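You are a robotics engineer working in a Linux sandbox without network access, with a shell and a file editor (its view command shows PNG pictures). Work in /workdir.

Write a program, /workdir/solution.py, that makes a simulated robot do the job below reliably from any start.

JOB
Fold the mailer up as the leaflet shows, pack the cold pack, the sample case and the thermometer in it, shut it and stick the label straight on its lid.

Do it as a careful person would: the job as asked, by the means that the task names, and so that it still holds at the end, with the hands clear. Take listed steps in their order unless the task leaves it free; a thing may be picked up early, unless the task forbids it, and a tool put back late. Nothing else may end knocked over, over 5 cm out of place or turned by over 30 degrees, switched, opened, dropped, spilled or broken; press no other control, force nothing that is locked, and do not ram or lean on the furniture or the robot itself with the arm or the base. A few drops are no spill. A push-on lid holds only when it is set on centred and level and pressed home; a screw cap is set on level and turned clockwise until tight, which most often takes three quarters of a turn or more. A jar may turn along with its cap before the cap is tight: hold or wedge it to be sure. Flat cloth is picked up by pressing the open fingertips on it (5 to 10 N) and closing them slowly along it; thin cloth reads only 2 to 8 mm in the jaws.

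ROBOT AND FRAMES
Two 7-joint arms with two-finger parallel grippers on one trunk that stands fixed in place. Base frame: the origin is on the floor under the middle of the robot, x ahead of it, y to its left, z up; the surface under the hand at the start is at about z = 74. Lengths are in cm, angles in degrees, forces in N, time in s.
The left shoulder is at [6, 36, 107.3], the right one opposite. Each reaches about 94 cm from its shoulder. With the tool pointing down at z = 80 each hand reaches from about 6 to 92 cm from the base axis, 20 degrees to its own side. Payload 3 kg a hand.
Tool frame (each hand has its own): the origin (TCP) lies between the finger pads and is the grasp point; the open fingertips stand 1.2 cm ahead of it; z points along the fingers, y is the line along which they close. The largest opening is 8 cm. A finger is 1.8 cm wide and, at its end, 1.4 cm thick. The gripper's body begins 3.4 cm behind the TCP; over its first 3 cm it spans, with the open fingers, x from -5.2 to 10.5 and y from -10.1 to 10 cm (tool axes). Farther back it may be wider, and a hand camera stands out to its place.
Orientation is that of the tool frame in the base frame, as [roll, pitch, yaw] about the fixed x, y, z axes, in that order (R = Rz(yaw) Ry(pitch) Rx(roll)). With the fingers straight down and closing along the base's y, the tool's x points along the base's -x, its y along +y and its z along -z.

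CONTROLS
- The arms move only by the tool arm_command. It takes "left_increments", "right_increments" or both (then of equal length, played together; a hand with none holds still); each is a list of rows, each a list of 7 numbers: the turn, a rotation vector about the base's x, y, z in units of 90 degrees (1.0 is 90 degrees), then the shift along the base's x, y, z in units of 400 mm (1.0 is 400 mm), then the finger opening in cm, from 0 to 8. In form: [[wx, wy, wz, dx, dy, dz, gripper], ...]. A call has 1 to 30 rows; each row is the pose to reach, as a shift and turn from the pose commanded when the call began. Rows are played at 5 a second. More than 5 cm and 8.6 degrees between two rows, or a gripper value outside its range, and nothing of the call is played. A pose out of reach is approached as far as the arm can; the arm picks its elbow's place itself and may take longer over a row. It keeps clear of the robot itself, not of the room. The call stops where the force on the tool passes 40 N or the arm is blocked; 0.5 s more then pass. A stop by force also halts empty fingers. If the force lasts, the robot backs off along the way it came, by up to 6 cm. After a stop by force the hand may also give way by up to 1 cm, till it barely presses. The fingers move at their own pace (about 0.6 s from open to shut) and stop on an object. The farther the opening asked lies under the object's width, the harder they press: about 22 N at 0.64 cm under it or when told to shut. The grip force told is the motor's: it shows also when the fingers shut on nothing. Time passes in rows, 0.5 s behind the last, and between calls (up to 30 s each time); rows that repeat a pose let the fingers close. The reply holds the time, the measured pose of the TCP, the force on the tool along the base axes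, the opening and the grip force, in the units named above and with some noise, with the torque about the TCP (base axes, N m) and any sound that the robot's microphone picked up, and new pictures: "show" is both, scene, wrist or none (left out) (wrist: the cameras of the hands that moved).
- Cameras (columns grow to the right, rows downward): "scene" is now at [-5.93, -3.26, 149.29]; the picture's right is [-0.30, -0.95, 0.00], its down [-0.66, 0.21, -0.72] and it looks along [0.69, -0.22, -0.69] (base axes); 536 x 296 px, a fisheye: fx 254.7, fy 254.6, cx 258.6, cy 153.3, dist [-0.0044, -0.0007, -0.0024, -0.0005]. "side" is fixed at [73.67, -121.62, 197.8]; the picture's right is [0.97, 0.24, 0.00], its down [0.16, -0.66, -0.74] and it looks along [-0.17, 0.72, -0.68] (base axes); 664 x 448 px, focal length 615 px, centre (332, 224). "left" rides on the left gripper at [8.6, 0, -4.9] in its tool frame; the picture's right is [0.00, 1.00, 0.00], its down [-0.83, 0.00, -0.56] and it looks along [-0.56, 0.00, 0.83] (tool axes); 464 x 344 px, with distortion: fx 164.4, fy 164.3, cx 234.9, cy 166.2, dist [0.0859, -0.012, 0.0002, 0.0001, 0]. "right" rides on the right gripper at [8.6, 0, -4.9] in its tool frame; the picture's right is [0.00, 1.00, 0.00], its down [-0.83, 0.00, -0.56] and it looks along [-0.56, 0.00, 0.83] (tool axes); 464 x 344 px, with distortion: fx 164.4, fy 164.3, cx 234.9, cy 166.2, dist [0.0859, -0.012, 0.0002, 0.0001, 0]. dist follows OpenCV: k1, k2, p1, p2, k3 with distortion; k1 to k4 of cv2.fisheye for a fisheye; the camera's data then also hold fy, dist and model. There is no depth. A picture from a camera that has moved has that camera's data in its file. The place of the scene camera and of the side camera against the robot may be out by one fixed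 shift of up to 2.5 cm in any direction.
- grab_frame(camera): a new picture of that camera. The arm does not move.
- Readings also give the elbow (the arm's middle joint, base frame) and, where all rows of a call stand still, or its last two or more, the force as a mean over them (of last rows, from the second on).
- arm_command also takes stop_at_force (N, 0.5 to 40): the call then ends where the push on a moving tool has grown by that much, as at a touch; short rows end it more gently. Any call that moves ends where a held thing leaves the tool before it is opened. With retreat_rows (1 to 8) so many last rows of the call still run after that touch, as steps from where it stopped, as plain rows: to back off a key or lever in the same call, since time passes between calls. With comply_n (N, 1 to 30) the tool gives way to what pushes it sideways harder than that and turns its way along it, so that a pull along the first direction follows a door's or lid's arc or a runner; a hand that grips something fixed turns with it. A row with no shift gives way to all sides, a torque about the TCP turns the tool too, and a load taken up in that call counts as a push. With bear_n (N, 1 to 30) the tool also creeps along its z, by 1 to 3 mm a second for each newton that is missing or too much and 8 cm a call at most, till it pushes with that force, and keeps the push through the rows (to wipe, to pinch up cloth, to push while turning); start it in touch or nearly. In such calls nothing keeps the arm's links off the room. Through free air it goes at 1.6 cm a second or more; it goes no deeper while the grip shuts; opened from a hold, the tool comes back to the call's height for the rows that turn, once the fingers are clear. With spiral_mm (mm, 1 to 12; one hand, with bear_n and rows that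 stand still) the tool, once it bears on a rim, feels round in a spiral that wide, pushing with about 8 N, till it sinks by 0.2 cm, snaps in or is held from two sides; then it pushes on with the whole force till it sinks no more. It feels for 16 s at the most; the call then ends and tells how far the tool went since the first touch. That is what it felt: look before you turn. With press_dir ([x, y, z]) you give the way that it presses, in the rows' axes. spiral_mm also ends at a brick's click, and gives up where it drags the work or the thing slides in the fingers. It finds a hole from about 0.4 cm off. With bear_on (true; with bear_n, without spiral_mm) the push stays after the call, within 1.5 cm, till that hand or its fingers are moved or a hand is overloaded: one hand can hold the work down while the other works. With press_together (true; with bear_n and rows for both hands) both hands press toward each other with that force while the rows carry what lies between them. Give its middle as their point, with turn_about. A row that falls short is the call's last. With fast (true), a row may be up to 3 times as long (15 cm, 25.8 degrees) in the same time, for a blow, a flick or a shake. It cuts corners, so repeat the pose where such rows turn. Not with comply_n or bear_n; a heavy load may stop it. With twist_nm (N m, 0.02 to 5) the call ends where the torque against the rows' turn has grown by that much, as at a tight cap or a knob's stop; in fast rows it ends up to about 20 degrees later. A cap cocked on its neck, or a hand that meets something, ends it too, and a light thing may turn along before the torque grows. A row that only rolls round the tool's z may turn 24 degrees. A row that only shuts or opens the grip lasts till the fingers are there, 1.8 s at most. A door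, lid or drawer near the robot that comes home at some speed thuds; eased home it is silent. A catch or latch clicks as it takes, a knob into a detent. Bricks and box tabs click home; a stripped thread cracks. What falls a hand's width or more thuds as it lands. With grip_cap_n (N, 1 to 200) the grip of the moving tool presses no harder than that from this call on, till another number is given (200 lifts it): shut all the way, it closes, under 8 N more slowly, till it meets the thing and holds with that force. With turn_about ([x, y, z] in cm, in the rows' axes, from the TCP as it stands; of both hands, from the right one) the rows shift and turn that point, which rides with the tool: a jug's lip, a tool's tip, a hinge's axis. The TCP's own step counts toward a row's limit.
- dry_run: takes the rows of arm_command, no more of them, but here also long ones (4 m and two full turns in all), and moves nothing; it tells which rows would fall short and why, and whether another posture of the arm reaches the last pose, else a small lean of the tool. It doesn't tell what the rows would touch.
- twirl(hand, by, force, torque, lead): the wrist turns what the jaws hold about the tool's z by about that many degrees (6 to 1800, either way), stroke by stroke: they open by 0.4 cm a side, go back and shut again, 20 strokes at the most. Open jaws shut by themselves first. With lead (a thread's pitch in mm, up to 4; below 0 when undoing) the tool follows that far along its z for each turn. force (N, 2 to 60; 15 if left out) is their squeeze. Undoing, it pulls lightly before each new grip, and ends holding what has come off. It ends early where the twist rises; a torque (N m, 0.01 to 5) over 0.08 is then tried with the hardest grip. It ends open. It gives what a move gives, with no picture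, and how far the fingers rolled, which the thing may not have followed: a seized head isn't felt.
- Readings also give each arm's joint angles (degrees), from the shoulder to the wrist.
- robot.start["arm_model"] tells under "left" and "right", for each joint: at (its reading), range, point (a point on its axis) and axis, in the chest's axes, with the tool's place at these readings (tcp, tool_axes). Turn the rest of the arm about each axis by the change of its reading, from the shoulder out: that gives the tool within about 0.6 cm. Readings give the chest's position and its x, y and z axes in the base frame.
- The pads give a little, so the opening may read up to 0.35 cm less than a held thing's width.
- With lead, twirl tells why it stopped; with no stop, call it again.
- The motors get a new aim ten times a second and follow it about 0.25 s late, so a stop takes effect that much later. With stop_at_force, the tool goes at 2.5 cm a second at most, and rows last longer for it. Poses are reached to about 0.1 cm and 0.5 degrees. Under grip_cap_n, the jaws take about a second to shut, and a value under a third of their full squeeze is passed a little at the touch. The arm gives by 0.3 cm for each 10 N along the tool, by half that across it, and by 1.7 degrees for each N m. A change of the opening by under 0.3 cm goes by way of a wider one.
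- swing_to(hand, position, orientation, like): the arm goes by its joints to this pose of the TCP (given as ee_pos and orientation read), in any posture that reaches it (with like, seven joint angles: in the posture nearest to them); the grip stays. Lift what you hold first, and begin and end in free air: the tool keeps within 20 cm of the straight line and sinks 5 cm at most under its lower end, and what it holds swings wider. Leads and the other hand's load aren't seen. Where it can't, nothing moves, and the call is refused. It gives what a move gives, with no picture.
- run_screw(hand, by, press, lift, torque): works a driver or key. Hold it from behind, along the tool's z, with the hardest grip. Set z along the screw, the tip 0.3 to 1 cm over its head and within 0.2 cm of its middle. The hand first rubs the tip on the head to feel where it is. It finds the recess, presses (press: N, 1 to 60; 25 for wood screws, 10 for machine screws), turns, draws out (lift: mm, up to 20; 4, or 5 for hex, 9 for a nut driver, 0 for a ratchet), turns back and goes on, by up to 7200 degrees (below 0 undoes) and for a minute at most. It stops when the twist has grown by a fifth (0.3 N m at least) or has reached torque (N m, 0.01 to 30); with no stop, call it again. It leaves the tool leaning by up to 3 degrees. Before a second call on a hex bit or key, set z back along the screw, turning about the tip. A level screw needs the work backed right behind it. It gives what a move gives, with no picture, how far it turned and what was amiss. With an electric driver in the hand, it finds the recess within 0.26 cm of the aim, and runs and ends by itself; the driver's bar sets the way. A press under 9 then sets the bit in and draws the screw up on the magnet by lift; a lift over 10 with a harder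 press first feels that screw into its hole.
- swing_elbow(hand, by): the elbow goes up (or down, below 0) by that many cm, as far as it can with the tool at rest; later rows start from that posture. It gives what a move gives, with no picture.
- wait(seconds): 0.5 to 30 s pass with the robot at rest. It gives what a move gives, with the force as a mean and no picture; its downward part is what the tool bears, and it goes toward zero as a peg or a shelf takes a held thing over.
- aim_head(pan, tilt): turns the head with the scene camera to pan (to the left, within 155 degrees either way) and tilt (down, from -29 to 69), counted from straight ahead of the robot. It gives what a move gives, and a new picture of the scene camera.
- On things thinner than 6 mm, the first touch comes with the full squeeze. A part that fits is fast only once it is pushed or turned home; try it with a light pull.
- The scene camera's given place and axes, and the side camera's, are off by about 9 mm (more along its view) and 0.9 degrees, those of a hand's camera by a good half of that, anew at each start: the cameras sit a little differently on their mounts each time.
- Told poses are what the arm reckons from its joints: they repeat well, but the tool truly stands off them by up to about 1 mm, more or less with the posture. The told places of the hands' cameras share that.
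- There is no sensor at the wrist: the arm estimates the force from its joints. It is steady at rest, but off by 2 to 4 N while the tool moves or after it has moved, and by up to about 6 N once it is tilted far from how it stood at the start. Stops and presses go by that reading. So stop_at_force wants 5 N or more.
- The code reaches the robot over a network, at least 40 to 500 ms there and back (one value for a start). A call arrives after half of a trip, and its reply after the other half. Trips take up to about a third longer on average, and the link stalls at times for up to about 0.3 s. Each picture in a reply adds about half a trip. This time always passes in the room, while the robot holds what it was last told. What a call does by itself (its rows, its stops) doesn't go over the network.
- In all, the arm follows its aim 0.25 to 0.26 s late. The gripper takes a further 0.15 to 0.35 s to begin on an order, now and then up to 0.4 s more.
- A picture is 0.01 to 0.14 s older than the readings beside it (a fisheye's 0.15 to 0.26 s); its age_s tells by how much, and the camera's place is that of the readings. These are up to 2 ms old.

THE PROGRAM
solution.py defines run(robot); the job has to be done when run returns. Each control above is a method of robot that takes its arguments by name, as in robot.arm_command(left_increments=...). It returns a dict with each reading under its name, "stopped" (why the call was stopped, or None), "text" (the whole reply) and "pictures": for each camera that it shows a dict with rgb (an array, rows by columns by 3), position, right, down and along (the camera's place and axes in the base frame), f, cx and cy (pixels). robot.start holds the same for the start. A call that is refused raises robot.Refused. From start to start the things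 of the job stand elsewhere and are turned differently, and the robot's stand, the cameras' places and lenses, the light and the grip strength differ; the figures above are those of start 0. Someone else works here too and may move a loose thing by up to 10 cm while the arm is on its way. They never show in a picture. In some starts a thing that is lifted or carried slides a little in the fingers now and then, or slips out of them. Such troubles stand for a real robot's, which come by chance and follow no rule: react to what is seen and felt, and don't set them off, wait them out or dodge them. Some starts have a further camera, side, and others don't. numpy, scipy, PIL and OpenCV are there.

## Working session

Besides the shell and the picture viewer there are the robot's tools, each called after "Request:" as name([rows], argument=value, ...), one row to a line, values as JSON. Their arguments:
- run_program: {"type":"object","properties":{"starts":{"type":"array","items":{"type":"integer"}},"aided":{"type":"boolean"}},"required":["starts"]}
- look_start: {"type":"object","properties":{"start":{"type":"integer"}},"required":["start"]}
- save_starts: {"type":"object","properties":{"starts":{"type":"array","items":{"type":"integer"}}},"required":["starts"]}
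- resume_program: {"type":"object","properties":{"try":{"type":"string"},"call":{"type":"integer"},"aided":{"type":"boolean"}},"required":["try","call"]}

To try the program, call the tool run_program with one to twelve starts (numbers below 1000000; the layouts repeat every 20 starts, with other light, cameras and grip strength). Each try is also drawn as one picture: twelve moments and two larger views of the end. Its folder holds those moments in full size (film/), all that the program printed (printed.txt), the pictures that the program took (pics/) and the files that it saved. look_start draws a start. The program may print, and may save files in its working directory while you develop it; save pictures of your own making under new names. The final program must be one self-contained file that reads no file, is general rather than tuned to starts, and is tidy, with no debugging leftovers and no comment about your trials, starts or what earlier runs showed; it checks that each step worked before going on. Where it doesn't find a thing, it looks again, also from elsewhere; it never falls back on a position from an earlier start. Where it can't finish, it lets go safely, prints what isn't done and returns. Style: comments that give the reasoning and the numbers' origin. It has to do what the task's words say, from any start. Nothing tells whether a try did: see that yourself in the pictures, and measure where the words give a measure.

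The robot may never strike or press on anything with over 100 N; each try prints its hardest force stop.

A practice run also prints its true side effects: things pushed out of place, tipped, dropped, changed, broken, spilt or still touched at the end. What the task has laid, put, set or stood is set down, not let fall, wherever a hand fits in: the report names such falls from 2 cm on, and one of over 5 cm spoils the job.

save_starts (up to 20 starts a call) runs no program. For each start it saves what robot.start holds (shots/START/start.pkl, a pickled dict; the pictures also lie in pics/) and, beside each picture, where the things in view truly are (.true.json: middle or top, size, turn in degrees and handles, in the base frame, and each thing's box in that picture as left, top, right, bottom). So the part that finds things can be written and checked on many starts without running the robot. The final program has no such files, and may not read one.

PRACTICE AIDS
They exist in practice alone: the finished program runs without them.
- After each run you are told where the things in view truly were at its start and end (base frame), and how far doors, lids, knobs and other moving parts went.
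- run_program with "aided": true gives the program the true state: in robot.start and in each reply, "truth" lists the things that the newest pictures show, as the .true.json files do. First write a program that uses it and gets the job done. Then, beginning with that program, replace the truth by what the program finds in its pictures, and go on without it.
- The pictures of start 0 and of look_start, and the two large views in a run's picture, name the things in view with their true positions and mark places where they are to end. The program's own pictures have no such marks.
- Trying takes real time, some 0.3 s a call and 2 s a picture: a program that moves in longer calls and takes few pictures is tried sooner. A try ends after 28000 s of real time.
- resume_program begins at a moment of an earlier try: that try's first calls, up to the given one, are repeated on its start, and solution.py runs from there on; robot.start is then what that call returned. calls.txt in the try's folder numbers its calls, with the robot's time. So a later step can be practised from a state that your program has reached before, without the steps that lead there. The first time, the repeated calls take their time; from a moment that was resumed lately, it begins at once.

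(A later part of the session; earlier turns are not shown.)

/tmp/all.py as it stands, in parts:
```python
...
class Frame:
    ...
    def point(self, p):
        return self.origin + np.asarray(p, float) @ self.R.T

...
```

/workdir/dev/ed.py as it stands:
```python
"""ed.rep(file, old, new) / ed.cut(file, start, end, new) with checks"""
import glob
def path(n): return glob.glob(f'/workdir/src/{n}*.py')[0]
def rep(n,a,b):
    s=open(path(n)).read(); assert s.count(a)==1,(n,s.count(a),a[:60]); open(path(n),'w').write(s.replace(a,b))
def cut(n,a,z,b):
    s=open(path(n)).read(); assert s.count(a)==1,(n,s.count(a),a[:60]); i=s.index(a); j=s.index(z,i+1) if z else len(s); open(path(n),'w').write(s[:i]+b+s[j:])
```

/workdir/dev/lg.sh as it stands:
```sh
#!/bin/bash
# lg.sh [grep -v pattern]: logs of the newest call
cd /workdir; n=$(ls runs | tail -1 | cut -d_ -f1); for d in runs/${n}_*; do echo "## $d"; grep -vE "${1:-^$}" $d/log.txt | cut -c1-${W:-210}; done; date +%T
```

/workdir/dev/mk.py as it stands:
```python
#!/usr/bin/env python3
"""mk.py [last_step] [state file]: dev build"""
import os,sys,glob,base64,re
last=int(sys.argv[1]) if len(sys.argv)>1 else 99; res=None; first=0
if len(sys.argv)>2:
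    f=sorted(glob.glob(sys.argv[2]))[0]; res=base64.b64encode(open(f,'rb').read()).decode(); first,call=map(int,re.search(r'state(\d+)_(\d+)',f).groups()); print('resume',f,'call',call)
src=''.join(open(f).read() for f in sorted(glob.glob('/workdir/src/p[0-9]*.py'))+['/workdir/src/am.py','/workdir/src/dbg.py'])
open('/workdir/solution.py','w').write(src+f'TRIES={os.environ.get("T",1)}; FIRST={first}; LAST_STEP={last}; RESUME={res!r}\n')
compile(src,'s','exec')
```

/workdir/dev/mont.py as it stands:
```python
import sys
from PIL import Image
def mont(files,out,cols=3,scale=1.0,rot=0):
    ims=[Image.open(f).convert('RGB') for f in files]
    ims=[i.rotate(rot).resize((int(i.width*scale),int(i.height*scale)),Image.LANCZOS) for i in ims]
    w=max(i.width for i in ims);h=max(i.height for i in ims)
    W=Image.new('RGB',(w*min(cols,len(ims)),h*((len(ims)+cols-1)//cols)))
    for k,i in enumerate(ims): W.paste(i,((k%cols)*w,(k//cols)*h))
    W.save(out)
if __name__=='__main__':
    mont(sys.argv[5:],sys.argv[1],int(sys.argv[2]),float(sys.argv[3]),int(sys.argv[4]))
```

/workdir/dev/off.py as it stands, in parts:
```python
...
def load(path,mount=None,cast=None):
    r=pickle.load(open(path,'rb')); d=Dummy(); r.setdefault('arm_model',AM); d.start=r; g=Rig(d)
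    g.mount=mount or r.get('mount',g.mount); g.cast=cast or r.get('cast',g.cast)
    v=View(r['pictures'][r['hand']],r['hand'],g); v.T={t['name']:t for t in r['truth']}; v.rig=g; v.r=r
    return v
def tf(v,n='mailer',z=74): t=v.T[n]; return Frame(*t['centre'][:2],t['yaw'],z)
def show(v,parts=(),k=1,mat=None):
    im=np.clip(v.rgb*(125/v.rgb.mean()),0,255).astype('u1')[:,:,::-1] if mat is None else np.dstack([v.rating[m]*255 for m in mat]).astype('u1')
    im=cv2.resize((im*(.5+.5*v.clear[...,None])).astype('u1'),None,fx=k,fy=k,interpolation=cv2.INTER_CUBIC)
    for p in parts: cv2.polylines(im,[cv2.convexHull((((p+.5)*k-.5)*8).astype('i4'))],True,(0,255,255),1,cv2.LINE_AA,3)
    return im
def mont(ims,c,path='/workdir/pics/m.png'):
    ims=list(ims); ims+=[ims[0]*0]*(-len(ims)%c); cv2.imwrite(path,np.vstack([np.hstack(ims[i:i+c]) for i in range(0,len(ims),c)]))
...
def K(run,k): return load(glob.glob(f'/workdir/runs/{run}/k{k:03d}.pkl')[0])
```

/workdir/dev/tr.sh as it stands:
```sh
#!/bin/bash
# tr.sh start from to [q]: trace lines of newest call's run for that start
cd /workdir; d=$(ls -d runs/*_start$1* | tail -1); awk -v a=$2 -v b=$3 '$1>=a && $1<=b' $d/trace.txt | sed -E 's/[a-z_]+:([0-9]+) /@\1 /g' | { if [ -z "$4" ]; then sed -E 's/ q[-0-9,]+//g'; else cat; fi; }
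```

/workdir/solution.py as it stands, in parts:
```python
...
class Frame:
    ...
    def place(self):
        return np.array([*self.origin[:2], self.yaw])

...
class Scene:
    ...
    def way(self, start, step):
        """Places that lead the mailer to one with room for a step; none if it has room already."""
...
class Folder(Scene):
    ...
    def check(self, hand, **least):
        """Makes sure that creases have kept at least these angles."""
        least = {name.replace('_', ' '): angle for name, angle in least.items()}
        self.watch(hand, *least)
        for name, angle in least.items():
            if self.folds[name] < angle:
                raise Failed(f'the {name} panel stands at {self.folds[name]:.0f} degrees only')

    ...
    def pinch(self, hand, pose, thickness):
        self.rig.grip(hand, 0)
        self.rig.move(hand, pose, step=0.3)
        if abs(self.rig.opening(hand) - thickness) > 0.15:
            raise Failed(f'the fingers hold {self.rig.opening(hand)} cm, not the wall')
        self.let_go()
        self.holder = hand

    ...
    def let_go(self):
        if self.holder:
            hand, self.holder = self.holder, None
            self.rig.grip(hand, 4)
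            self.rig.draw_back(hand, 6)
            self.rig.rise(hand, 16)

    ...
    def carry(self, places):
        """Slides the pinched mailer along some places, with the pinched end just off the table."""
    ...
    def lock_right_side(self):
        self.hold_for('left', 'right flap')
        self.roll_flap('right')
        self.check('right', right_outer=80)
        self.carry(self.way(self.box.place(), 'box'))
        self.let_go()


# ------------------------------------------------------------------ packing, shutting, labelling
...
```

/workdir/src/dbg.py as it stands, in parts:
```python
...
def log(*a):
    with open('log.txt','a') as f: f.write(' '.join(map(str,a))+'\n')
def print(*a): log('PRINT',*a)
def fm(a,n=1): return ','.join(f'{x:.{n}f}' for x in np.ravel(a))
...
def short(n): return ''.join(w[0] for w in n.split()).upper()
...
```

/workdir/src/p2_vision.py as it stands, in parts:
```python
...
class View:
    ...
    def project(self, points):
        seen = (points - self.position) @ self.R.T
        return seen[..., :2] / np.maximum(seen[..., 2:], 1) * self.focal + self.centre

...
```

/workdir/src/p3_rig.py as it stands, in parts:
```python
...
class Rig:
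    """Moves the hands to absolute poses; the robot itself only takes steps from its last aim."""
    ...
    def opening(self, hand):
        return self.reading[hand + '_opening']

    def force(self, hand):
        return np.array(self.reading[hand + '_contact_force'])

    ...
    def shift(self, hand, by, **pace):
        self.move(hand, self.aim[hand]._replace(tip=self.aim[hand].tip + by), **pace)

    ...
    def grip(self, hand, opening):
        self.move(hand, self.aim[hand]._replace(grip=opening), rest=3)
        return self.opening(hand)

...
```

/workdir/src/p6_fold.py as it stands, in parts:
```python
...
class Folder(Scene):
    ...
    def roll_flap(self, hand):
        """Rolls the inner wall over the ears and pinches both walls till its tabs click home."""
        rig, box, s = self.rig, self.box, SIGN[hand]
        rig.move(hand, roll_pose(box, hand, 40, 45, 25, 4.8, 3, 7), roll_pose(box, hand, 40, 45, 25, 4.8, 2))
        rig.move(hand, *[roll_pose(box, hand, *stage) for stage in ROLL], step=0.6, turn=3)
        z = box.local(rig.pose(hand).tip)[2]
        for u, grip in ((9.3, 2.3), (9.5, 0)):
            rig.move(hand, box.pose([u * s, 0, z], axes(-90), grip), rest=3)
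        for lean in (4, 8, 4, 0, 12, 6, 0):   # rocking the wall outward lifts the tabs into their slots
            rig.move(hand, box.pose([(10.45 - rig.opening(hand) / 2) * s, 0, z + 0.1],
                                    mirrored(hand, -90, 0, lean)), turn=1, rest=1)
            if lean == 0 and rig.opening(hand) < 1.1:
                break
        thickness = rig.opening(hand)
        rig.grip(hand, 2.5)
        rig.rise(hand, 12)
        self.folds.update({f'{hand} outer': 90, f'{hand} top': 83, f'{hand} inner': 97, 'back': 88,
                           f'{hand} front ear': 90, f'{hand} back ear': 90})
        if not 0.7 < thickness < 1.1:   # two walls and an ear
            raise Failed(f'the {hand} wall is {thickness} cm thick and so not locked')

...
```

```bash
cd /workdir/dev; cat > /tmp/v.py <<'EOF'
from off import *
ims=[]
for k in (26,27,29,34,35):
    v=K('055_start29',k); print(k,{n[7:]:t['now'] for n,t in v.T.items() if 'now' in t and ('wall' in n or 'ear' in n)})
    c=v.project(tf(v).point([0,0,5])).astype(int); im=show(v,k=3); ims.append(im[c[1]*3-200:c[1]*3+200,c[0]*3-200:c[0]*3+200])
mont([ims[0],ims[3],ims[4]],3)
EOF
PYTHONPATH=. python3 /tmp/v.py; grep -a -E "^\[(close|lean|free)" ../runs/035_*/log.txt ../runs/033_*/log.txt | cut -c1-200
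```

```text
../runs/035_start14/log.txt:[free] t=268.0 M [48.6, 6.5, 74.1] -91.0 0 LBE=62.3 LFE=65.4 LLW=-0.7 RBE=89.6 RFE=89.6 RIW=99.1 RLW=-1.1 ROW=89.6 RWT=80.2
../runs/035_start14/log.txt:[close] t=354.3 M [49.1, -4.2, 74.1] -90.0 0 FW=89.4 LBE=90.0 LFE=90.0 LIW=57.8 LLW=-0.6 LOW=90.4 LWT=99.2 RIW=99.0 ROW=89.6 RWT=80.3
../runs/035_start14/log.txt:[close] t=356.5 M [49.0, -4.2, 74.2] -90.0 0 FW=89.4 LBE=89.6 LFE=89.6 LIW=70.9 LLW=-0.6 LOW=90.0 LWT=91.4 RIW=99.0 ROW=89.6 RWT=80.3
../runs/035_start14/log.txt:[lean] t=359.4 M [49.0, -4.3, 74.1] -90.0 0 FW=89.4 LBE=89.7 LFE=89.7 LIW=99.0 LOW=90.1 LWT=72.8 RBE=89.6 RIW=99.0 ROW=89.6 RWT=80.3
../runs/035_start14/log.txt:[lean] t=361.8 M [49.0, -4.3, 74.2] -90.0 0 FW=89.3 LBE=89.6 LFE=89.6 LIW=102.4 LOW=89.7 LWT=77.9 RBE=89.6 RIW=99.0 ROW=89.6 RWT=80.3
../runs/035_start14/log.txt:[lean] t=364.2 M [49.0, -4.2, 74.1] -90.0 0 FW=89.3 LBE=89.6 LFE=89.6 LIW=99.6 LOW=89.7 LWT=80.7 RBE=89.6 RIW=99.0 ROW=89.6 RWT=80.3
../runs/035_start14/log.txt:[lean] t=366.6 M [49.0, -4.2, 74.1] -90.0 0 FW=89.3 LBE=89.6 LFE=89.6 LIW=98.1 LLW=-0.6 LOW=89.8 LWT=82.3 RIW=99.0 ROW=89.6 RWT=80.3
../runs/035_start14/log.txt:[free] t=370.3 M [49.0, -4.2, 74.2] -90.0 0 FW=89.3 LBE=89.6 LFE=89.6 LIW=96.8 LLW=-0.6 LOW=89.6 LWT=82.5 RIW=99.0 ROW=89.6 RWT=80.3
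../runs/033_start14/log.txt:[close] t=239.2 M [48.5, 6.5, 74.2] -91.0 0 LBE=63.0 LFE=65.9 LLW=-0.7 LOW=0.6 RBE=89.9 RFE=89.9 RIW=59.0 ROW=90.3 RWT=99.1
../runs/033_start14/log.txt:[close] t=241.9 M [48.5, 6.5, 74.2] -91.0 0 LBE=63.0 LFE=65.7 LLW=-0.7 LOW=0.7 RBE=89.6 RFE=89.6 RIW=73.9 ROW=90.0 RWT=89.1
../runs/033_start14/log.txt:[lean] t=244.8 M [48.5, 6.6, 74.2] -92.0 0 LBE=63.2 LFE=66.0 LLW=-0.7 LOW=0.7 RBE=90.0 RFE=90.0 RIW=101.8 ROW=90.4 RWT=71.0
../runs/033_start14/log.txt:[lean] t=247.2 M [48.6, 6.6, 74.2] -92.0 0 LBE=63.6 LFE=66.5 LLW=-0.7 LOW=0.7 RBE=89.6 RFE=89.6 RIW=109.8 ROW=89.9 RWT=70.2
../runs/033_start14/log.txt:[lean] t=250.3 M [48.5, 6.5, 74.2] -92.0 0 LBE=62.8 LFE=65.9 LLW=-0.7 LOW=0.7 RBE=89.7 RFE=89.7 RIW=114.7 ROW=90.1 RWT=65.1
../runs/033_start14/log.txt:[lean] t=253.1 M [48.6, 6.5, 74.2] -92.0 0 LBE=62.8 LFE=65.7 LLW=-0.7 LOW=0.7 RBE=89.6 RFE=89.6 RIW=105.9 ROW=89.8 RWT=74.3
../runs/033_start14/log.txt:[lean] t=255.9 M [48.6, 6.5, 74.2] -91.0 0 LBE=63.0 LFE=65.8 LLW=-0.7 LOW=0.7 RBE=89.8 RFE=89.9 RIW=100.1 ROW=90.3 RWT=80.2
../runs/033_start14/log.txt:[lean] t=258.3 M [48.6, 6.5, 74.3] -91.0 1 LBE=63.3 LFE=66.1 LLW=-0.7 LOW=1.2 RBE=90.0 RFE=90.0 RIW=100.1 ROW=90.4 RWT=80.2
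../runs/033_start14/log.txt:[lean] t=260.7 M [48.6, 6.5, 74.3] -91.0 1 LBE=63.2 LFE=66.1 LLW=-0.7 LOW=1.2 RBE=89.6 RFE=89.6 RIW=100.2 ROW=89.7 RWT=80.1
../runs/033_start14/log.txt:[free] t=264.0 M [48.6, 6.5, 74.2] -91.0 1 LBE=63.1 LFE=66.0 LLW=-0.7 LOW=1.2 RBE=89.6 RFE=89.6 RIW=99.1 ROW=89.6 RWT=80.2Traceback (most recent call last):
  File "/tmp/v.py", line 1, in <module>
    from off import *
  File "/workdir/dev/off.py", line 3, in <module>
    open('/tmp/all.py','w').write(''.join(open(f).read() for f in sorted(glob.glob('/workdir/src/p[0-9]*.py')))); exec(compile(open('/tmp/all.py').read(),'/tmp/all.py','exec'))
                                                                                                                  ~~~~^^^^^^^^^^^^^^^^^^^^^^^^^^^^^^^^^^^^^^^^^^^^^^^^^^^^^^^^^^
  File "/tmp/all.py", line 10, in <module>
    import cv2
ModuleNotFoundError: No module named 'cv2'
```

View /workdir/pics/m.png

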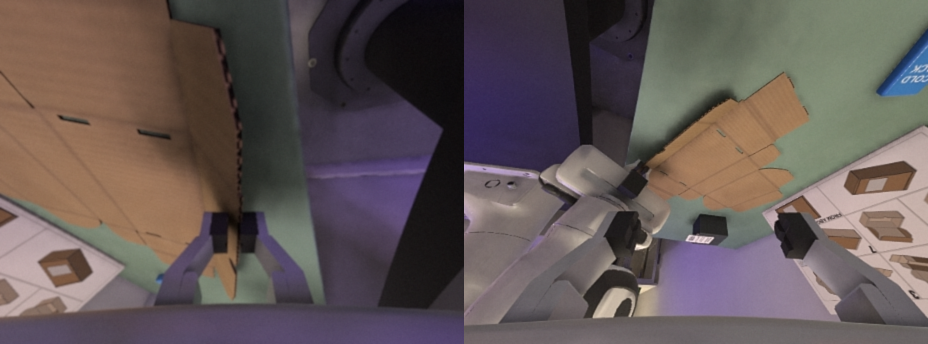

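```bash
cd /workdir/dev; cp /tmp/v.py v.py; python3 v.py
```

```text
26 {'right front ear': 64.8, 'right back ear': 69.1, 'right inner wall': -0.0, 'right wall top': -0.1, 'right outer wall': 0.4, 'left wall top': 79.0}
27 {'left wall top': 79.0, 'left front ear': 89.6, 'front wall': 83.7, 'left inner wall': 100.2, 'left outer wall': 89.6, 'left back ear': 89.6}
29 {'left front ear': 89.6, 'left inner wall': 100.1, 'left wall top': 79.2, 'front wall': 88.0, 'left outer wall': 89.6, 'left back ear': 89.8, 'back wall': 83.8, 'right front ear': 64.8}
34 {'left front ear': 89.6, 'left inner wall': 99.6, 'left wall top': 79.6, 'left outer wall': 89.6, 'front wall': 89.6, 'left back ear': 89.6, 'back wall': 83.9, 'right front ear': 89.6}
35 {'left wall top': 80.2, 'left front ear': 89.9, 'left inner wall': 99.1, 'left outer wall': 89.6, 'front wall': 83.8, 'left back ear': 89.7}
```

View /workdir/pics/m.png

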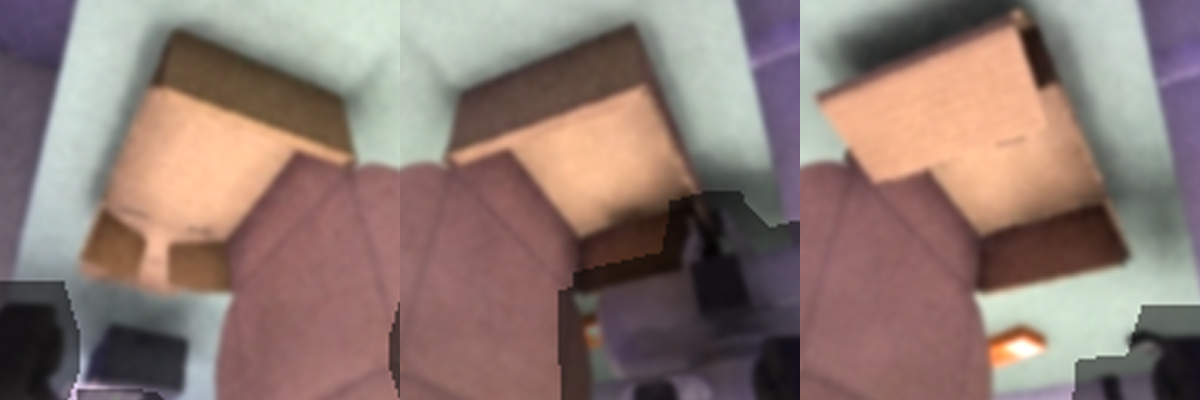

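```bash
cd /workdir; grep -ail "click" runs/*/*.txt | head; grep -aih "thud" runs/*/log.txt | head -2 | cut -c1-200; ls runs/055_start29 | grep -v pkl; sed -n 158,162p runs/055_start29/calls.txt | cut -c1-200; python3 - <<'EOF'
import pickle
d=pickle.load(open('/workdir/runs/055_start29/k034.pkl','rb')); print([k for k in d]); print(d['text'][:300])
for t in d['truth']:
    if 'left' in t['name'] and 'wall' in t['name']: print(t)
EOF
grep -ah "LIW=" runs/03[6-9]*/log.txt runs/04[0-3]*/log.txt | grep -aoE "(FW|BW|LIW|LWT|RIW|RWT)=[0-9.]+" | sort | uniq -c | sort -rn | head -24 | tr '\n' ' '
```

```text
runs/033_start14/log.txt
runs/035_start14/log.txt
   TEXT ['heard: thud']
calls.txt
fail283_side.png
fail284_scene.png
fail285_left.png
fail286_right.png
film
film.png
log.txt
pics
printed.txt
solution.py
trace.txt
158 338.4 s arm_command
159 343.3 s swing_to
160 345.7 s arm_command
161 346.0 s grab_frame
162 348.1 s arm_command
['stopped', 'text', 'clock', 'left_ee_pos', 'left_orientation', 'left_contact_force', 'left_mean force', 'left_torque', 'left_opening', 'left_grip_force', 'left_joint angles', 'left_elbow', 'right_ee_pos', 'right_orientation', 'right_contact_force', 'right_mean force', 'right_torque', 'right_opening', 'right_grip_force', 'right_joint angles', 'right_elbow', "right joints allow a turn about the tool's z of", 'chest position', 'chest axes', 'head pan, tilt', 'truth', 'pictures', 'taken', 'mount', 'cast', 'hand', 'state']
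taken
{'name': 'mailer left inner wall', 'centre': [48.0, 12.7, 77.5], 'handles': [[48.0, 12.6, 75.2]], 'moves': 'turns', 'axis': [1.0, 0.0, 0.0], 'pivot': [48.1, 12.7, 80.6], 'now': 99.6, 'shut_open': [90.0, 0.0]}
{'name': 'mailer left wall top', 'centre': [48.1, 13.1, 80.5], 'moves': 'turns', 'axis': [1.0, 0.0, 0.0], 'pivot': [48.1, 13.4, 80.5], 'now': 79.6, 'shut_open': [90.0, 0.0]}
{'name': 'mailer left outer wall', 'centre': [48.0, 13.4, 77.3], 'moves': 'turns', 'axis': [1.0, 0.0, 0.0], 'pivot': [48.0, 13.4, 74.2], 'now': 89.6, 'shut_open': [90.0, 0.0]}
     53 RWT=80.3      52 LWT=82.7      47 LIW=96.6      45 RIW=99.0      45 BW=91.2      44 RWT=80.2      43 RWT=80.4      40 FW=89.3      35 RIW=98.9      33 FW=84.0      31 LIW=96.8      30 LWT=82.5      30 LIW=92.4      29 LIW=97.0      26 LWT=82.2      24 BW=88.1      20 LIW=96.5      17 LWT=87.0      16 RWT=93.5      16 LWT=82.6      16 LIW=96.7      15 LWT=82.8      13 FW=88.8      12 LWT=82.3 
```

```bash
cd /workdir; grep -a -i -B3 -A2 "click" runs/033_start14/log.txt runs/035_start14/log.txt | cut -d: -f2- | sed 's/^.*log.txt-//' | cut -c1-190; grep -n "TEXT" dev/lib0.py | cut -c1-300
```

```text
[lean] t=250.3 M [48.5, 6.5, 74.2] -92.0 0 LBE=62.8 LFE=65.9 LLW=-0.7 LOW=0.7 RBE=89.7 RFE=89.7 RIW=114.7 ROW=90.1 RWT=65.1
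-11.99,0.13,5.32 f-5,1,11 o1.09 q44,48,16,-111 r:9.98,-0.01,3.15 f3,1,0 o1.06 q-2,16,18,25
[lean] t=253.1 M [48.6, 6.5, 74.2] -92.0 0 LBE=62.8 LFE=65.7 LLW=-0.7 LOW=0.7 RBE=89.6 RFE=89.6 RIW=105.9 ROW=89.8 RWT=74.3
   TEXT ['heard: click, click']
-12.00,0.13,5.32 f-6,1,11 o1.09 q44,48,16,-111 r:10.00,0.05,3.14 f5,-1,1 o0.92 q-8,10,23,32
[lean] t=255.9 M [48.6, 6.5, 74.2] -91.0 0 LBE=63.0 LFE=65.8 LLW=-0.7 LOW=0.7 RBE=89.8 RFE=89.9 RIW=100.1 ROW=90.3 RWT=80.2
--
[lean] t=359.4 M [49.0, -4.3, 74.1] -90.0 0 FW=89.4 LBE=89.7 LFE=89.7 LIW=99.0 LOW=90.1 LWT=72.8 RBE=89.6 RIW=99.0 ROW=89.6 RWT=80.3
-9.85,-0.01,3.36 f-1,2,5 o1.06 q3,14,17,22 r:6.94,-6.50,3.73 f2,-1,4 o0.26 q4,31,10,-84
[lean] t=361.8 M [49.0, -4.3, 74.2] -90.0 0 FW=89.3 LBE=89.6 LFE=89.6 LIW=102.4 LOW=89.7 LWT=77.9 RBE=89.6 RIW=99.0 ROW=89.6 RWT=80.3
   TEXT ['heard: click, click']
-9.99,-0.02,3.34 f-1,-1,-0 o0.96 q-1,10,20,26 r:6.88,-6.51,3.74 f-0,-0,5 o0.26 q4,31,10,-84
[lean] t=364.2 M [49.0, -4.2, 74.1] -90.0 0 FW=89.3 LBE=89.6 LFE=89.6 LIW=99.6 LOW=89.7 LWT=80.7 RBE=89.6 RIW=99.0 ROW=89.6 RWT=80.3
60:            if extra: print('   TEXT',extra)
```

```bash
cd /workdir; sed -i "s#'/workdir/src/dbg.py'\])#'/workdir/src/dbg.py']+['/workdir/src/x.py']*bool(os.environ.get('X')))#" dev/mk.py; cat >> src/dbg.py <<'EOF'
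def peek(tag,cams=('side','scene'),pat=''):
    r=JOB[0].rig.robot; seen={}
    for c in cams:
        try: cv2.imwrite(f'peek{COUNT[1]}_{c}.png',r.grab_frame(camera=c)['pictures'][c]['rgb'][:,:,::-1]); seen.update(NEW)
        except Exception: pass
    log('  peek',COUNT[1],tag,*[f"{short(n)[1:]}={t['now']:.1f}" for n,t in sorted(seen.items()) if abs(t.get('now',0))>2 and pat in n],seen.get('mailer',{}).get('centre'))
EOF
cat > src/x.py <<'EOF'
_move=Rig.move
def move(s,hand,*a,**k):
    _move(s,hand,*a,**k)
    if k.get('turn')==1:
        log('keys',[x for x in s.reading if not x.startswith(('left','right'))][2:]) if not LAST.get('k') else 0; LAST['k']=1
        peek(f'o{s.opening(hand)} f{fm(s.force(hand),0)}',('side',hand),hand)
Rig.move=move
EOF
X=1 T=1 dev/mk.py 10 'runs/055_start29/state10_*'
```

```text
resume runs/055_start29/state10_225.pkl call 225
```

Request:
resume_program(try="055_start29", call=225, aided=true)

```text
start 29: the program ran to its end; ended at 543 s after 30 calls; force stops 0; side effects: none; picture: runs/056_start29/film.png
truly, at the start (base frame, cm): mailer middle [51.7, -2.6, 74.1], turned -85.0 degrees; cold pack middle [73.6, 22.5, 74.9], turned -68.0 degrees; mailer inside top [52.1, -2.6, 74.3], turned -85.0 degrees; sample case middle [61.6, 32.2, 75.0], turned -71.0 degrees; thermometer middle [43.3, 40.1, 74.8], turned -149.0 degrees; label middle [49.9, -40.9, 81.5], turned -92.0 degrees; mailer right back ear middle [62.2, -14.6, 74.1], turned to 0.0 degrees (shut 90.0, open 0.0); mailer right lid wing middle [71.7, -12.5, 74.1], turned to 0.0 degrees (shut 90.0, open 0.0); mailer back wall middle [61.2, -1.8, 74.1], turned to -0.0 degrees (shut 90.0, open 0.0); mailer right outer wall middle [52.9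, -16.1, 74.1], turned to 0.0 degrees (shut 90.0, open 0.0); mailer lid middle [70.6, -1.0, 74.1], turned to 0.0 degrees (shut 90.0, open 0.0); mailer right wall top middle [53.2, -19.6, 74.1], turned to 0.0 degrees (shut 90.0, open 0.0); mailer right inner wall middle [53.5, -23.0, 74.1], turned to 0.0 degrees (shut 90.0, open 0.0); mailer left inner wall middle [49.9, 17.7, 74.1], turned to 0.0 degrees (shut 90.0, open 0.0); mailer tuck flap middle [79.6, -0.2, 74.1], turned to -0.0 degrees (shut 90.0, open 0.0); mailer left wall top middle [50.2, 14.3, 74.1], turned to 0.0 degrees (shut 90.0, open 0.0)
truly, at the end (base frame, cm): mailer middle [48.1, -2.9, 74.1], turned -90.0 degrees; cold pack middle [73.6, 22.5, 74.9], turned -68.0 degrees; mailer inside top [48.5, -2.9, 74.3], turned -90.0 degrees; sample case middle [61.6, 32.2, 75.0], turned -71.0 degrees; thermometer middle [43.3, 40.1, 74.8], turned -149.0 degrees; label middle [49.9, -40.9, 81.5], turned -92.0 degrees; mailer left wall top middle [48.1, 7.1, 80.5], turned to 80.1 degrees (shut 90.0, open 0.0); mailer left front ear middle [44.5, 7.1, 77.2], turned to 89.6 degrees (shut 90.0, open 0.0); mailer left lid wing middle [55.7, 8.6, 86.8], turned to 0.4 degrees (shut 90.0, open 0.0); mailer left inner wall middle [48.1, 6.7, 77.5], turned to 99.2 degrees (shut 90.0, open 0.0); mailer left outer wall middle [48.1, 7.4, 77.3], turned to 89.6 degrees (shut 90.0, open 0.0); mailer front wall middle [41.6, -2.9, 77.3], turned to 89.2 degrees (shut 90.0, open 0.0); mailer lid middle [55.7, -2.9, 86.6], turned to 0.6 degrees (shut 90.0, open 0.0); mailer left back ear middle [51.9, 7.1, 77.5], turned to 89.6 degrees (shut 90.0, open 0.0); mailer tuck flap middle [56.6, -2.9, 95.6], turned to 0.1 degrees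 (shut 90.0, open 0.0); mailer back wall middle [54.8, -2.9, 77.3], turned to 83.9 degrees (shut 90.0, open 0.0)
truly, parts that move: mailer right back ear turns from 90 (shut) to 0 (open) degrees: 0 at the start, -0.1 to 162.8 on the way, 89.5 at the end; mailer right lid wing turns from 90 (shut) to 0 (open) degrees: 0 at the start, 0 to 0.3 on the way, 0.2 at the end; mailer back wall turns from 90 (shut) to 0 (open) degrees: -0 at the start, -0.1 to 135.6 on the way, 83.9 at the end; mailer right outer wall turns from 90 (shut) to 0 (open) degrees: 0 at the start, -0.4 to 90.4 on the way, 89.6 at the end; mailer lid turns from 90 (shut) to 0 (open) degrees: 0 at the start, 0 to 0.7 on the way, 0.6 at the end; mailer right wall top turns from 90 (shut) to 0 (open) degrees: 0 at the start, -0.1 to 98.9 on the way, 79.2 at the end; mailer right inner wall turns from 90 (shut) to 0 (open) degrees: 0 at the start, 0 to 110.2 on the way, 100.2 at the end; mailer left inner wall turns from 90 (shut) to 0 (open) degrees: 0 at the start, 0 to 111.3 on the way, 99.2 at the end
```

```bash
cd /workdir; dev/lg.sh 'item|paper'
```

```text
## runs/056_start29
== 10 lock the right side call 225 t=486
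  k33r 0.97 48,3,-90 err -0.1,0.0,-0.1 F=90/89 B=84/84 LFE=90/90 LBE=89/90 LO=92/90 LT=82/79 LI=97/100 RFE=91/90
keys ['clock', 'chest position', 'chest axes', 'head pan, tilt', 'truth', 'pictures']
  peek 235 o1.26 f0,-4,4 RBE=89.6 RFE=89.6 RIW=100.5 ROW=90.0 RWT=72.1 [48.1, 3.2, 74.2]
  peek 238 o1.05 f-1,0,4 RBE=89.6 RFE=89.6 RIW=110.2 ROW=89.9 RWT=69.8 [48.1, 3.1, 74.2]
  peek 241 o0.94 f0,2,3 RBE=89.6 RFE=89.6 RIW=105.0 ROW=89.8 RWT=75.3 [48.1, 3.1, 74.2]
  peek 244 o0.91 f-1,0,1 RBE=89.6 RFE=89.6 RIW=101.2 ROW=89.8 RWT=79.2 [48.1, 3.1, 74.2]
  k34r 0.99 48,3,-90 err -0.1,-0.0,-0.2 RO=89
17:03:18
```

```bash
cd /workdir/dev; cat > e.py <<'EOF'
from ed import *
rep('p6','''        thickness = rig.opening(hand)
        rig.grip(hand, 2.5)
''','''        thickness = rig.opening(hand)
        rig.grip(hand, thickness + 0.35)
        rig.shift(hand, -0.7 * Z, step=0.3)
        rig.touch(hand, 1.5, 12)   # the hand's body presses on the wall's top, and the tabs home
        rig.grip(hand, 2.5)
''')
EOF
python3 e.py; cd ..; cat > src/x.py <<'EOF'
_t=Rig.touch
def touch(s,hand,*a,**k):
    peek('before',('side',),hand); r=_t(s,hand,*a,**k); peek(f'z{r} o{s.opening(hand)} f{fm(s.force(hand),0)}',('side',hand),hand); return r
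Rig.touch=touch
EOF
X=1 T=1 dev/mk.py 10 'runs/055_start29/state10_*'
```

```text
resume runs/055_start29/state10_225.pkl call 225
```

Request:
resume_program(try="055_start29", call=225, aided=true)

```text
start 29: the program ran to its end; ended at 547 s after 28 calls; force stops 0; side effects: none; picture: runs/057_start29/film.png
truly, at the start (base frame, cm): mailer middle [51.7, -2.6, 74.1], turned -85.0 degrees; cold pack middle [73.6, 22.5, 74.9], turned -68.0 degrees; mailer inside top [52.1, -2.6, 74.3], turned -85.0 degrees; sample case middle [61.6, 32.2, 75.0], turned -71.0 degrees; thermometer middle [43.3, 40.1, 74.8], turned -149.0 degrees; label middle [49.9, -40.9, 81.5], turned -92.0 degrees; mailer right back ear middle [62.2, -14.6, 74.1], turned to 0.0 degrees (shut 90.0, open 0.0); mailer right lid wing middle [71.7, -12.5, 74.1], turned to 0.0 degrees (shut 90.0, open 0.0); mailer back wall middle [61.2, -1.8, 74.1], turned to -0.0 degrees (shut 90.0, open 0.0); mailer right outer wall middle [52.9, -16.1, 74.1], turned to 0.0 degrees (shut 90.0, open 0.0); mailer lid middle [70.6, -1.0, 74.1], turned to 0.0 degrees (shut 90.0, open 0.0); mailer right wall top middle [53.2, -19.6, 74.1], turned to 0.0 degrees (shut 90.0, open 0.0); mailer right inner wall middle [53.5, -23.0, 74.1], turned to 0.0 degrees (shut 90.0, open 0.0); mailer left inner wall middle [49.9, 17.7, 74.1], turned to 0.0 degrees (shut 90.0, open 0.0); mailer tuck flap middle [79.6, -0.2, 74.1], turned to -0.0 degrees (shut 90.0, open 0.0); mailer left wall top middle [50.2, 14.3, 74.1], turned to 0.0 degrees (shut 90.0, open 0.0)
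truly, at the end (base frame, cm): mailer middle [48.1, -2.9, 74.1], turned -90.0 degrees; cold pack middle [73.6, 22.5, 74.9], turned -68.0 degrees; mailer inside top [48.5, -2.9, 74.3], turned -90.0 degrees; sample case middle [61.6, 32.2, 75.0], turned -71.0 degrees; thermometer middle [43.3, 40.1, 74.8], turned -149.0 degrees; label middle [49.9, -40.9, 81.5], turned -92.0 degrees; mailer left wall top middle [48.1, 7.1, 80.5], turned to 80.0 degrees (shut 90.0, open 0.0); mailer left lid wing middle [55.7, 8.6, 86.8], turned to 0.4 degrees (shut 90.0, open 0.0); mailer left inner wall middle [48.1, 6.7, 77.5], turned to 99.3 degrees (shut 90.0, open 0.0); mailer left outer wall middle [48.1, 7.4, 77.3], turned to 89.6 degrees (shut 90.0, open 0.0); mailer front wall middle [41.7, -3.0, 77.3], turned to 89.3 degrees (shut 90.0, open 0.0); mailer lid middle [55.7, -2.9, 86.6], turned to 0.5 degrees (shut 90.0, open 0.0); mailer left back ear middle [51.9, 7.1, 77.5], turned to 89.5 degrees (shut 90.0, open 0.0); mailer tuck flap middle [56.6, -2.9, 95.6], turned to 0.1 degrees (shut 90.0, open 0.0); mailer back wall middle [54.8, -2.9, 77.3], turned to 84.1 degrees (shut 90.0, open 0.0); mailer right wall top middle [48.1, -13.0, 80.5], turned to 82.0 degrees (shut 90.0, open 0.0)
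truly, parts that move: mailer right back ear turns from 90 (shut) to 0 (open) degrees: 0 at the start, 0 to 90.6 on the way, 89.7 at the end; mailer right lid wing turns from 90 (shut) to 0 (open) degrees: 0 at the start, 0 to 0.2 on the way, 0.2 at the end; mailer back wall turns from 90 (shut) to 0 (open) degrees: -0 at the start, -0 to 85.4 on the way, 84.1 at the end; mailer right outer wall turns from 90 (shut) to 0 (open) degrees: 0 at the start, 0 to 90.4 on the way, 89.6 at the end; mailer lid turns from 90 (shut) to 0 (open) degrees: 0 at the start, 0 to 0.5 on the way, 0.5 at the end; mailer right wall top turns from 90 (shut) to 0 (open) degrees: 0 at the start, 0 to 98.2 on the way, 82 at the end; mailer right inner wall turns from 90 (shut) to 0 (open) degrees: 0 at the start, 0 to 102.2 on the way, 97.3 at the end; mailer left inner wall turns from 90 (shut) to 0 (open) degrees: 0 at the start, 0 to 99.9 on the way, 99.3 at the end
```

```bash
cd /workdir; dev/lg.sh 'item|paper'; dev/tr.sh 29 232 246 | sed 's/@[0-9]* @/@/'
```

```text
## runs/057_start29
== 10 lock the right side call 225 t=486
  k33r 0.98 48,3,-90 err -0.1,0.0,-0.1 F=90/89 B=84/84 LBE=89/90 LO=92/90 LT=82/79 LI=97/100 RFE=91/90
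   TEXT 235 lock_right_side:1237 roll_flap:1184 heard: click, click
  peek 239 before RBE=89.6 RFE=89.6 RIW=97.5 ROW=89.6 RWT=81.8 [48.1, 3.0, 74.2]
  peek 242 z2.040062140999737 o1.23 f-1,-1,2 RBE=89.7 RFE=89.6 RIW=97.3 ROW=89.6 RWT=82.0 [48.1, 3.1, 74.2]
  k34r 0.98 48,3,-90 err -0.1,-0.1,-0.1 RO=88 RI=97/97
17:06:08
232 @1182 l:41.59,10.25,78.88 f0,3,-0 o0.28 r:48.06,-6.51,78.40 f-0,-0,2 o1.78
233 @1184 l:41.58,10.31,78.83 f-1,6,1 o0.28 r:48.02,-6.75,78.44 f2,-4,2 o1.23
234 @1184 l:41.64,10.22,78.99 f-0,1,2 o0.28 r:48.03,-7.01,78.46 f2,2,4 o1.05
235 @1184 l:41.60,10.21,78.94 f0,-0,1 o0.28 r:48.02,-6.99,78.44 f-1,0,5 o0.98
236 @1184 l:41.59,10.23,78.89 f-1,2,1 o0.28 r:48.02,-6.96,78.44 f-0,-0,1 o0.91
237 @1189 l:41.61,10.19,78.89 f-0,1,1 o0.28 r:48.02,-6.96,78.31 f-1,1,0 o1.23
238 @1190 l:41.60,10.20,78.90 f0,1,0 o0.28 r:48.02,-7.01,77.69 f-0,-1,1 o1.23
240 @1191 l:41.60,10.21,78.89 f0,0,0 o0.28 r:48.06,-6.90,77.24 f-1,-1,2 o1.23
243 @1192 l:41.61,10.20,78.89 f1,0,0 o0.28 r:48.03,-6.97,77.26 f-0,1,1 o2.52
244 @1193 l:41.60,10.20,78.89 f1,1,0 o0.28 r:47.99,-6.97,87.20 f-1,1,-0 o2.52
245 @940 l:41.60,10.20,78.90 f1,0,1 o0.28 r:42.53,-15.97,99.11 f-2,2,1 o2.52
246 @940 l:41.60,10.20,78.90 f0,0,0 o0.28 r:42.55,-15.97,99.11 f-1,0,1 o8.01
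```

```bash
cd /workdir
cd dev; cat > e.py <<'EOF'
from ed import *
rep('p6','''        self.check('right', right_outer=80)
        self.carry(self.way(self.box.place(), 'box'))
        self.let_go()
''','''        self.carry(self.way(self.box.place(), 'box'))
        self.let_go()
        self.check('right', right_outer=80)
''')
EOF
python3 e.py; cd ..; X=1 T=1 dev/mk.py 99 'runs/055_start29/state7_*'; sed -i 's/^def touch(s,hand,\*a,\*\*k):/def touch(s,hand,*a,**k):\n    if a!=(1.5,12): return _t(s,hand,*a,**k)/' solution.py; tail -8 solution.py | cut -c1-150
```

```text
resume runs/055_start29/state7_161.pkl call 161
        except Exception: pass
    log('  peek',COUNT[1],tag,*[f"{short(n)[1:]}={t['now']:.1f}" for n,t in sorted(seen.items()) if abs(t.get('now',0))>2 and pat in n],seen.get('mail
_t=Rig.touch
def touch(s,hand,*a,**k):
    if a!=(1.5,12): return _t(s,hand,*a,**k)
    peek('before',('side',),hand); r=_t(s,hand,*a,**k); peek(f'z{r} o{s.opening(hand)} f{fm(s.force(hand),0)}',('side',hand),hand); return r
Rig.touch=touch
TRIES=1; FIRST=7; LAST_STEP=99; RESUME='gASVBgcAAAAAAAB9lCiMBGVkZ2WUjBZudW1weS5fY29yZS5tdWx0aWFycmF5lIwGc2NhbGFylJOUjAVudW1weZSMBWR0eXBllJOUjAJmOJSJiI
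```

Request:
resume_program(try="055_start29", call=161, aided=true)

```text
start 29: the program ran to its end; ended at 409 s after 33 calls; force stops 0; side effects: send box right front ear is still touched; send box right back ear is still touched; picture: runs/058_start29/film.png
truly, at the start (base frame, cm): mailer middle [51.7, -2.6, 74.1], turned -85.0 degrees; cold pack middle [73.6, 22.5, 74.9], turned -68.0 degrees; mailer inside top [52.1, -2.6, 74.3], turned -85.0 degrees; sample case middle [61.6, 32.2, 75.0], turned -71.0 degrees; thermometer middle [43.3, 40.1, 74.8], turned -149.0 degrees; label middle [49.9, -40.9, 81.5], turned -92.0 degrees; mailer right back ear middle [62.2, -14.6, 74.1], turned to 0.0 degrees (shut 90.0, open 0.0); mailer right lid wing middle [71.7, -12.5, 74.1], turned to 0.0 degrees (shut 90.0, open 0.0); mailer back wall middle [61.2, -1.8, 74.1], turned to -0.0 degrees (shut 90.0, open 0.0); mailer right outer wall middle [52.9, -16.1, 74.1], turned to 0.0 degrees (shut 90.0, open 0.0); mailer lid middle [70.6, -1.0, 74.1], turned to 0.0 degrees (shut 90.0, open 0.0); mailer right wall top middle [53.2, -19.6, 74.1], turned to 0.0 degrees (shut 90.0, open 0.0); mailer right inner wall middle [53.5, -23.0, 74.1], turned to 0.0 degrees (shut 90.0, open 0.0); mailer left inner wall middle [49.9, 17.7, 74.1], turned to 0.0 degrees (shut 90.0, open 0.0); mailer tuck flap middle [79.6, -0.2, 74.1], turned to -0.0 degrees (shut 90.0, open 0.0); mailer left wall top middle [50.2, 14.3, 74.1], turned to 0.0 degrees (shut 90.0, open 0.0)
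truly, at the end (base frame, cm): mailer middle [48.0, -0.5, 74.2], turned -90.0 degrees; cold pack middle [73.6, 22.5, 74.9], turned -68.0 degrees; mailer inside top [48.4, -0.5, 74.4], turned -90.0 degrees; sample case middle [61.6, 32.2, 75.0], turned -71.0 degrees; thermometer middle [43.3, 40.1, 74.8], turned -149.0 degrees; label middle [49.9, -40.9, 81.5], turned -92.0 degrees; mailer right front ear middle [44.2, -11.8, 77.1], turned to 61.8 degrees (shut 90.0, open 0.0); mailer right back ear middle [52.1, -11.6, 77.4], turned to 67.1 degrees (shut 90.0, open 0.0); mailer right outer wall middle [48.1, -14.0, 74.2], turned to 0.6 degrees (shut 90.0, open 0.0); mailer right wall top middle [48.1, -17.4, 74.2], turned to -0.0 degrees (shut 90.0, open 0.0); mailer left lid wing middle [55.1, 11.0, 86.9], turned to 2.8 degrees (shut 90.0, open 0.0); mailer right inner wall middle [48.1, -20.9, 74.2], turned to -0.0 degrees (shut 90.0, open 0.0); mailer right lid wing middle [55.3, -12.1, 86.8], turned to 0.1 degrees (shut 90.0, open 0.0); mailer left front ear middle [44.5, 9.6, 77.3], turned to 88.5 degrees (shut 90.0, open 0.0); mailer left back ear middle [52.1, 11.0, 77.5], turned to 58.5 degrees (shut 90.0, open 0.0); mailer lid middle [55.2, -0.5, 86.7], turned to 1.0 degrees (shut 90.0, open 0.0)
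truly, parts that move: mailer right back ear turns from 90 (shut) to 0 (open) degrees: 0 at the start, -0.1 to 133.7 on the way, 67.1 at the end; mailer right lid wing turns from 90 (shut) to 0 (open) degrees: 0 at the start, 0 to 0.2 on the way, 0.1 at the end; mailer back wall turns from 90 (shut) to 0 (open) degrees: -0 at the start, -0.1 to 135.5 on the way, 84.8 at the end; mailer right outer wall turns from 90 (shut) to 0 (open) degrees: 0 at the start, -0.2 to 0.6 on the way, 0.6 at the end; mailer lid turns from 90 (shut) to 0 (open) degrees: 0 at the start, 0 to 2 on the way, 1 at the end; mailer right wall top turns from 90 (shut) to 0 (open) degrees: 0 at the start, 0 to 0 on the way, -0 at the end; mailer right inner wall turns from 90 (shut) to 0 (open) degrees: 0 at the start, 0 to 0 on the way, -0 at the end; mailer left inner wall turns from 90 (shut) to 0 (open) degrees: 0 at the start, 0 to 10.1 on the way, 1.1 at the end
```

```bash
cd /workdir; dev/lg.sh
```

```text
## runs/058_start29
== 7 lock the left side call 161 t=343
  k24r 0.99 48,-1,-90 err -0.2,0.0,0.4 F=71/70 B=58/58 LFE=89/88 LBE=90/58 LO=44/36 RFE=67/65
  k25l 0.70 48,-1,-90 err -0.1,0.0,-0.0 F=89/90 B=85/85 RBE=67/69
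  peek 185 before LBE=58.3 LFE=88.5 LOW=11.5 LWT=2.4 [48.0, -0.5, 74.2]
  peek 188 zNone o0.66 f-0,1,1 LBE=58.4 LFE=88.5 LOW=11.5 LWT=2.4 [48.0, -0.5, 74.2]
FAIL Failed('the left wall is 0.24 cm thick and so not locked') lock_left_side:1223 roll_flap:1197
  truth BW=85 FW=90 LBE=58 LFE=88 LLW=3 LOW=12 LWT=2 RBE=67 RFE=62 [48.0, -0.5, 74.2] -90.0
17:21:24
```

```bash
cd /workdir; dev/tr.sh 29 161 186 | sed 's/@[0-9]* @/@/'; paste <(sed -n '76,161p' runs/055_start29/calls.txt | cut -d' ' -f1,2) <(sed -n '76,161p' runs/058_start29/calls.txt | cut -d' ' -f2-) | awk '{d=$2-$3; if ((d-p)^2>0.09) print $0, d; p=d}'; python3 dev/mont.py pics/m.png 2 1 0 runs/058_start29/fail*_side.png runs/058_start29/fail*_left.png
```

```text
162 @940 l:39.99,6.15,78.57 f1,1,2 o0.28 r:42.52,-19.99,99.16 f0,-1,0 o7.98
164 @1012 l:41.60,6.12,78.91 f-2,4,10 o0.28 r:42.51,-20.00,99.16 f-1,0,0 o7.98
165 @1217 l:41.57,6.14,78.91 f-0,0,3 o0.28 r:51.41,-13.36,82.78 f0,0,2 o1.19
166 @1218 l:41.56,6.16,78.91 f-2,1,6 o0.28 r:48.15,-13.31,80.54 f1,-0,3 o1.19
167 @1219 l:41.58,6.15,78.91 f1,0,4 o0.28 r:48.03,-13.44,80.30 f-1,-2,11 o1.15
168 @1007 l:41.57,6.15,78.92 f0,0,1 o3.95 r:48.04,-13.49,80.27 f-1,-2,12 o1.12
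169 @1008 l:41.54,7.06,84.70 f1,1,-1 o3.95 r:48.03,-13.47,80.26 f1,-2,11 o1.12
170 @1009 l:41.55,7.01,91.21 f1,1,1 o3.95 r:48.02,-13.47,80.27 f0,-2,12 o1.12
171 @940 l:42.54,17.98,99.13 f2,1,0 o3.95 r:48.03,-13.46,80.26 f-0,-2,10 o1.12
172 @940 l:42.52,17.97,99.16 f1,1,1 o7.98 r:48.02,-13.47,80.27 f1,-2,11 o1.12
174 @1178 l:47.87,24.42,81.28 f0,1,2 o3.95 r:48.02,-13.46,80.27 f-2,-2,11 o1.12
175 @1179 l:47.93,8.96,82.08 f2,2,2 o4.17 r:48.03,-13.47,80.26 f-2,-2,9 o1.12
176 @1179 l:47.91,8.16,78.35 f-0,1,1 o3.22 r:48.03,-13.47,80.25 f-0,-1,11 o1.12
177 @1182 l:47.89,8.59,78.36 f0,1,0 o2.34 r:48.03,-13.47,80.25 f0,-1,10 o1.12
178 @1182 l:47.92,8.83,78.39 f1,2,1 o0.24 r:48.03,-13.47,80.25 f-0,-0,10 o1.12
179 @1184 l:47.90,9.71,78.39 f1,0,-0 o0.28 r:47.99,-13.37,80.27 f-0,1,11 o1.19
180 @1184 l:47.89,9.75,78.37 f1,-2,-0 o0.38 r:48.00,-13.36,80.26 f-0,1,10 o1.19
181 @1184 l:47.90,9.65,78.38 f1,-1,0 o0.28 r:48.00,-13.38,80.25 f-1,0,10 o1.19
182 @1184 l:47.89,9.59,78.45 f-0,-1,-0 o0.24 r:48.01,-13.39,80.23 f-1,0,10 o1.15
183 @1189 l:47.88,9.59,78.45 f0,1,0 o0.66 r:48.02,-13.43,80.20 f-1,-1,9 o1.15
184 @1190 l:47.85,9.66,77.75 f-0,0,-0 o0.66 r:48.02,-13.44,80.20 f-0,-0,9 o1.15
186 @1191 l:47.93,9.58,76.25 f-0,1,1 o0.66 r:48.02,-13.44,80.20 f0,-1,9 o1.15
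104 208.4	207.7 s arm_command 0.7
111 228.5	226.7 s arm_command 1.8
117 238.5	236.0 s arm_command 2.5
```

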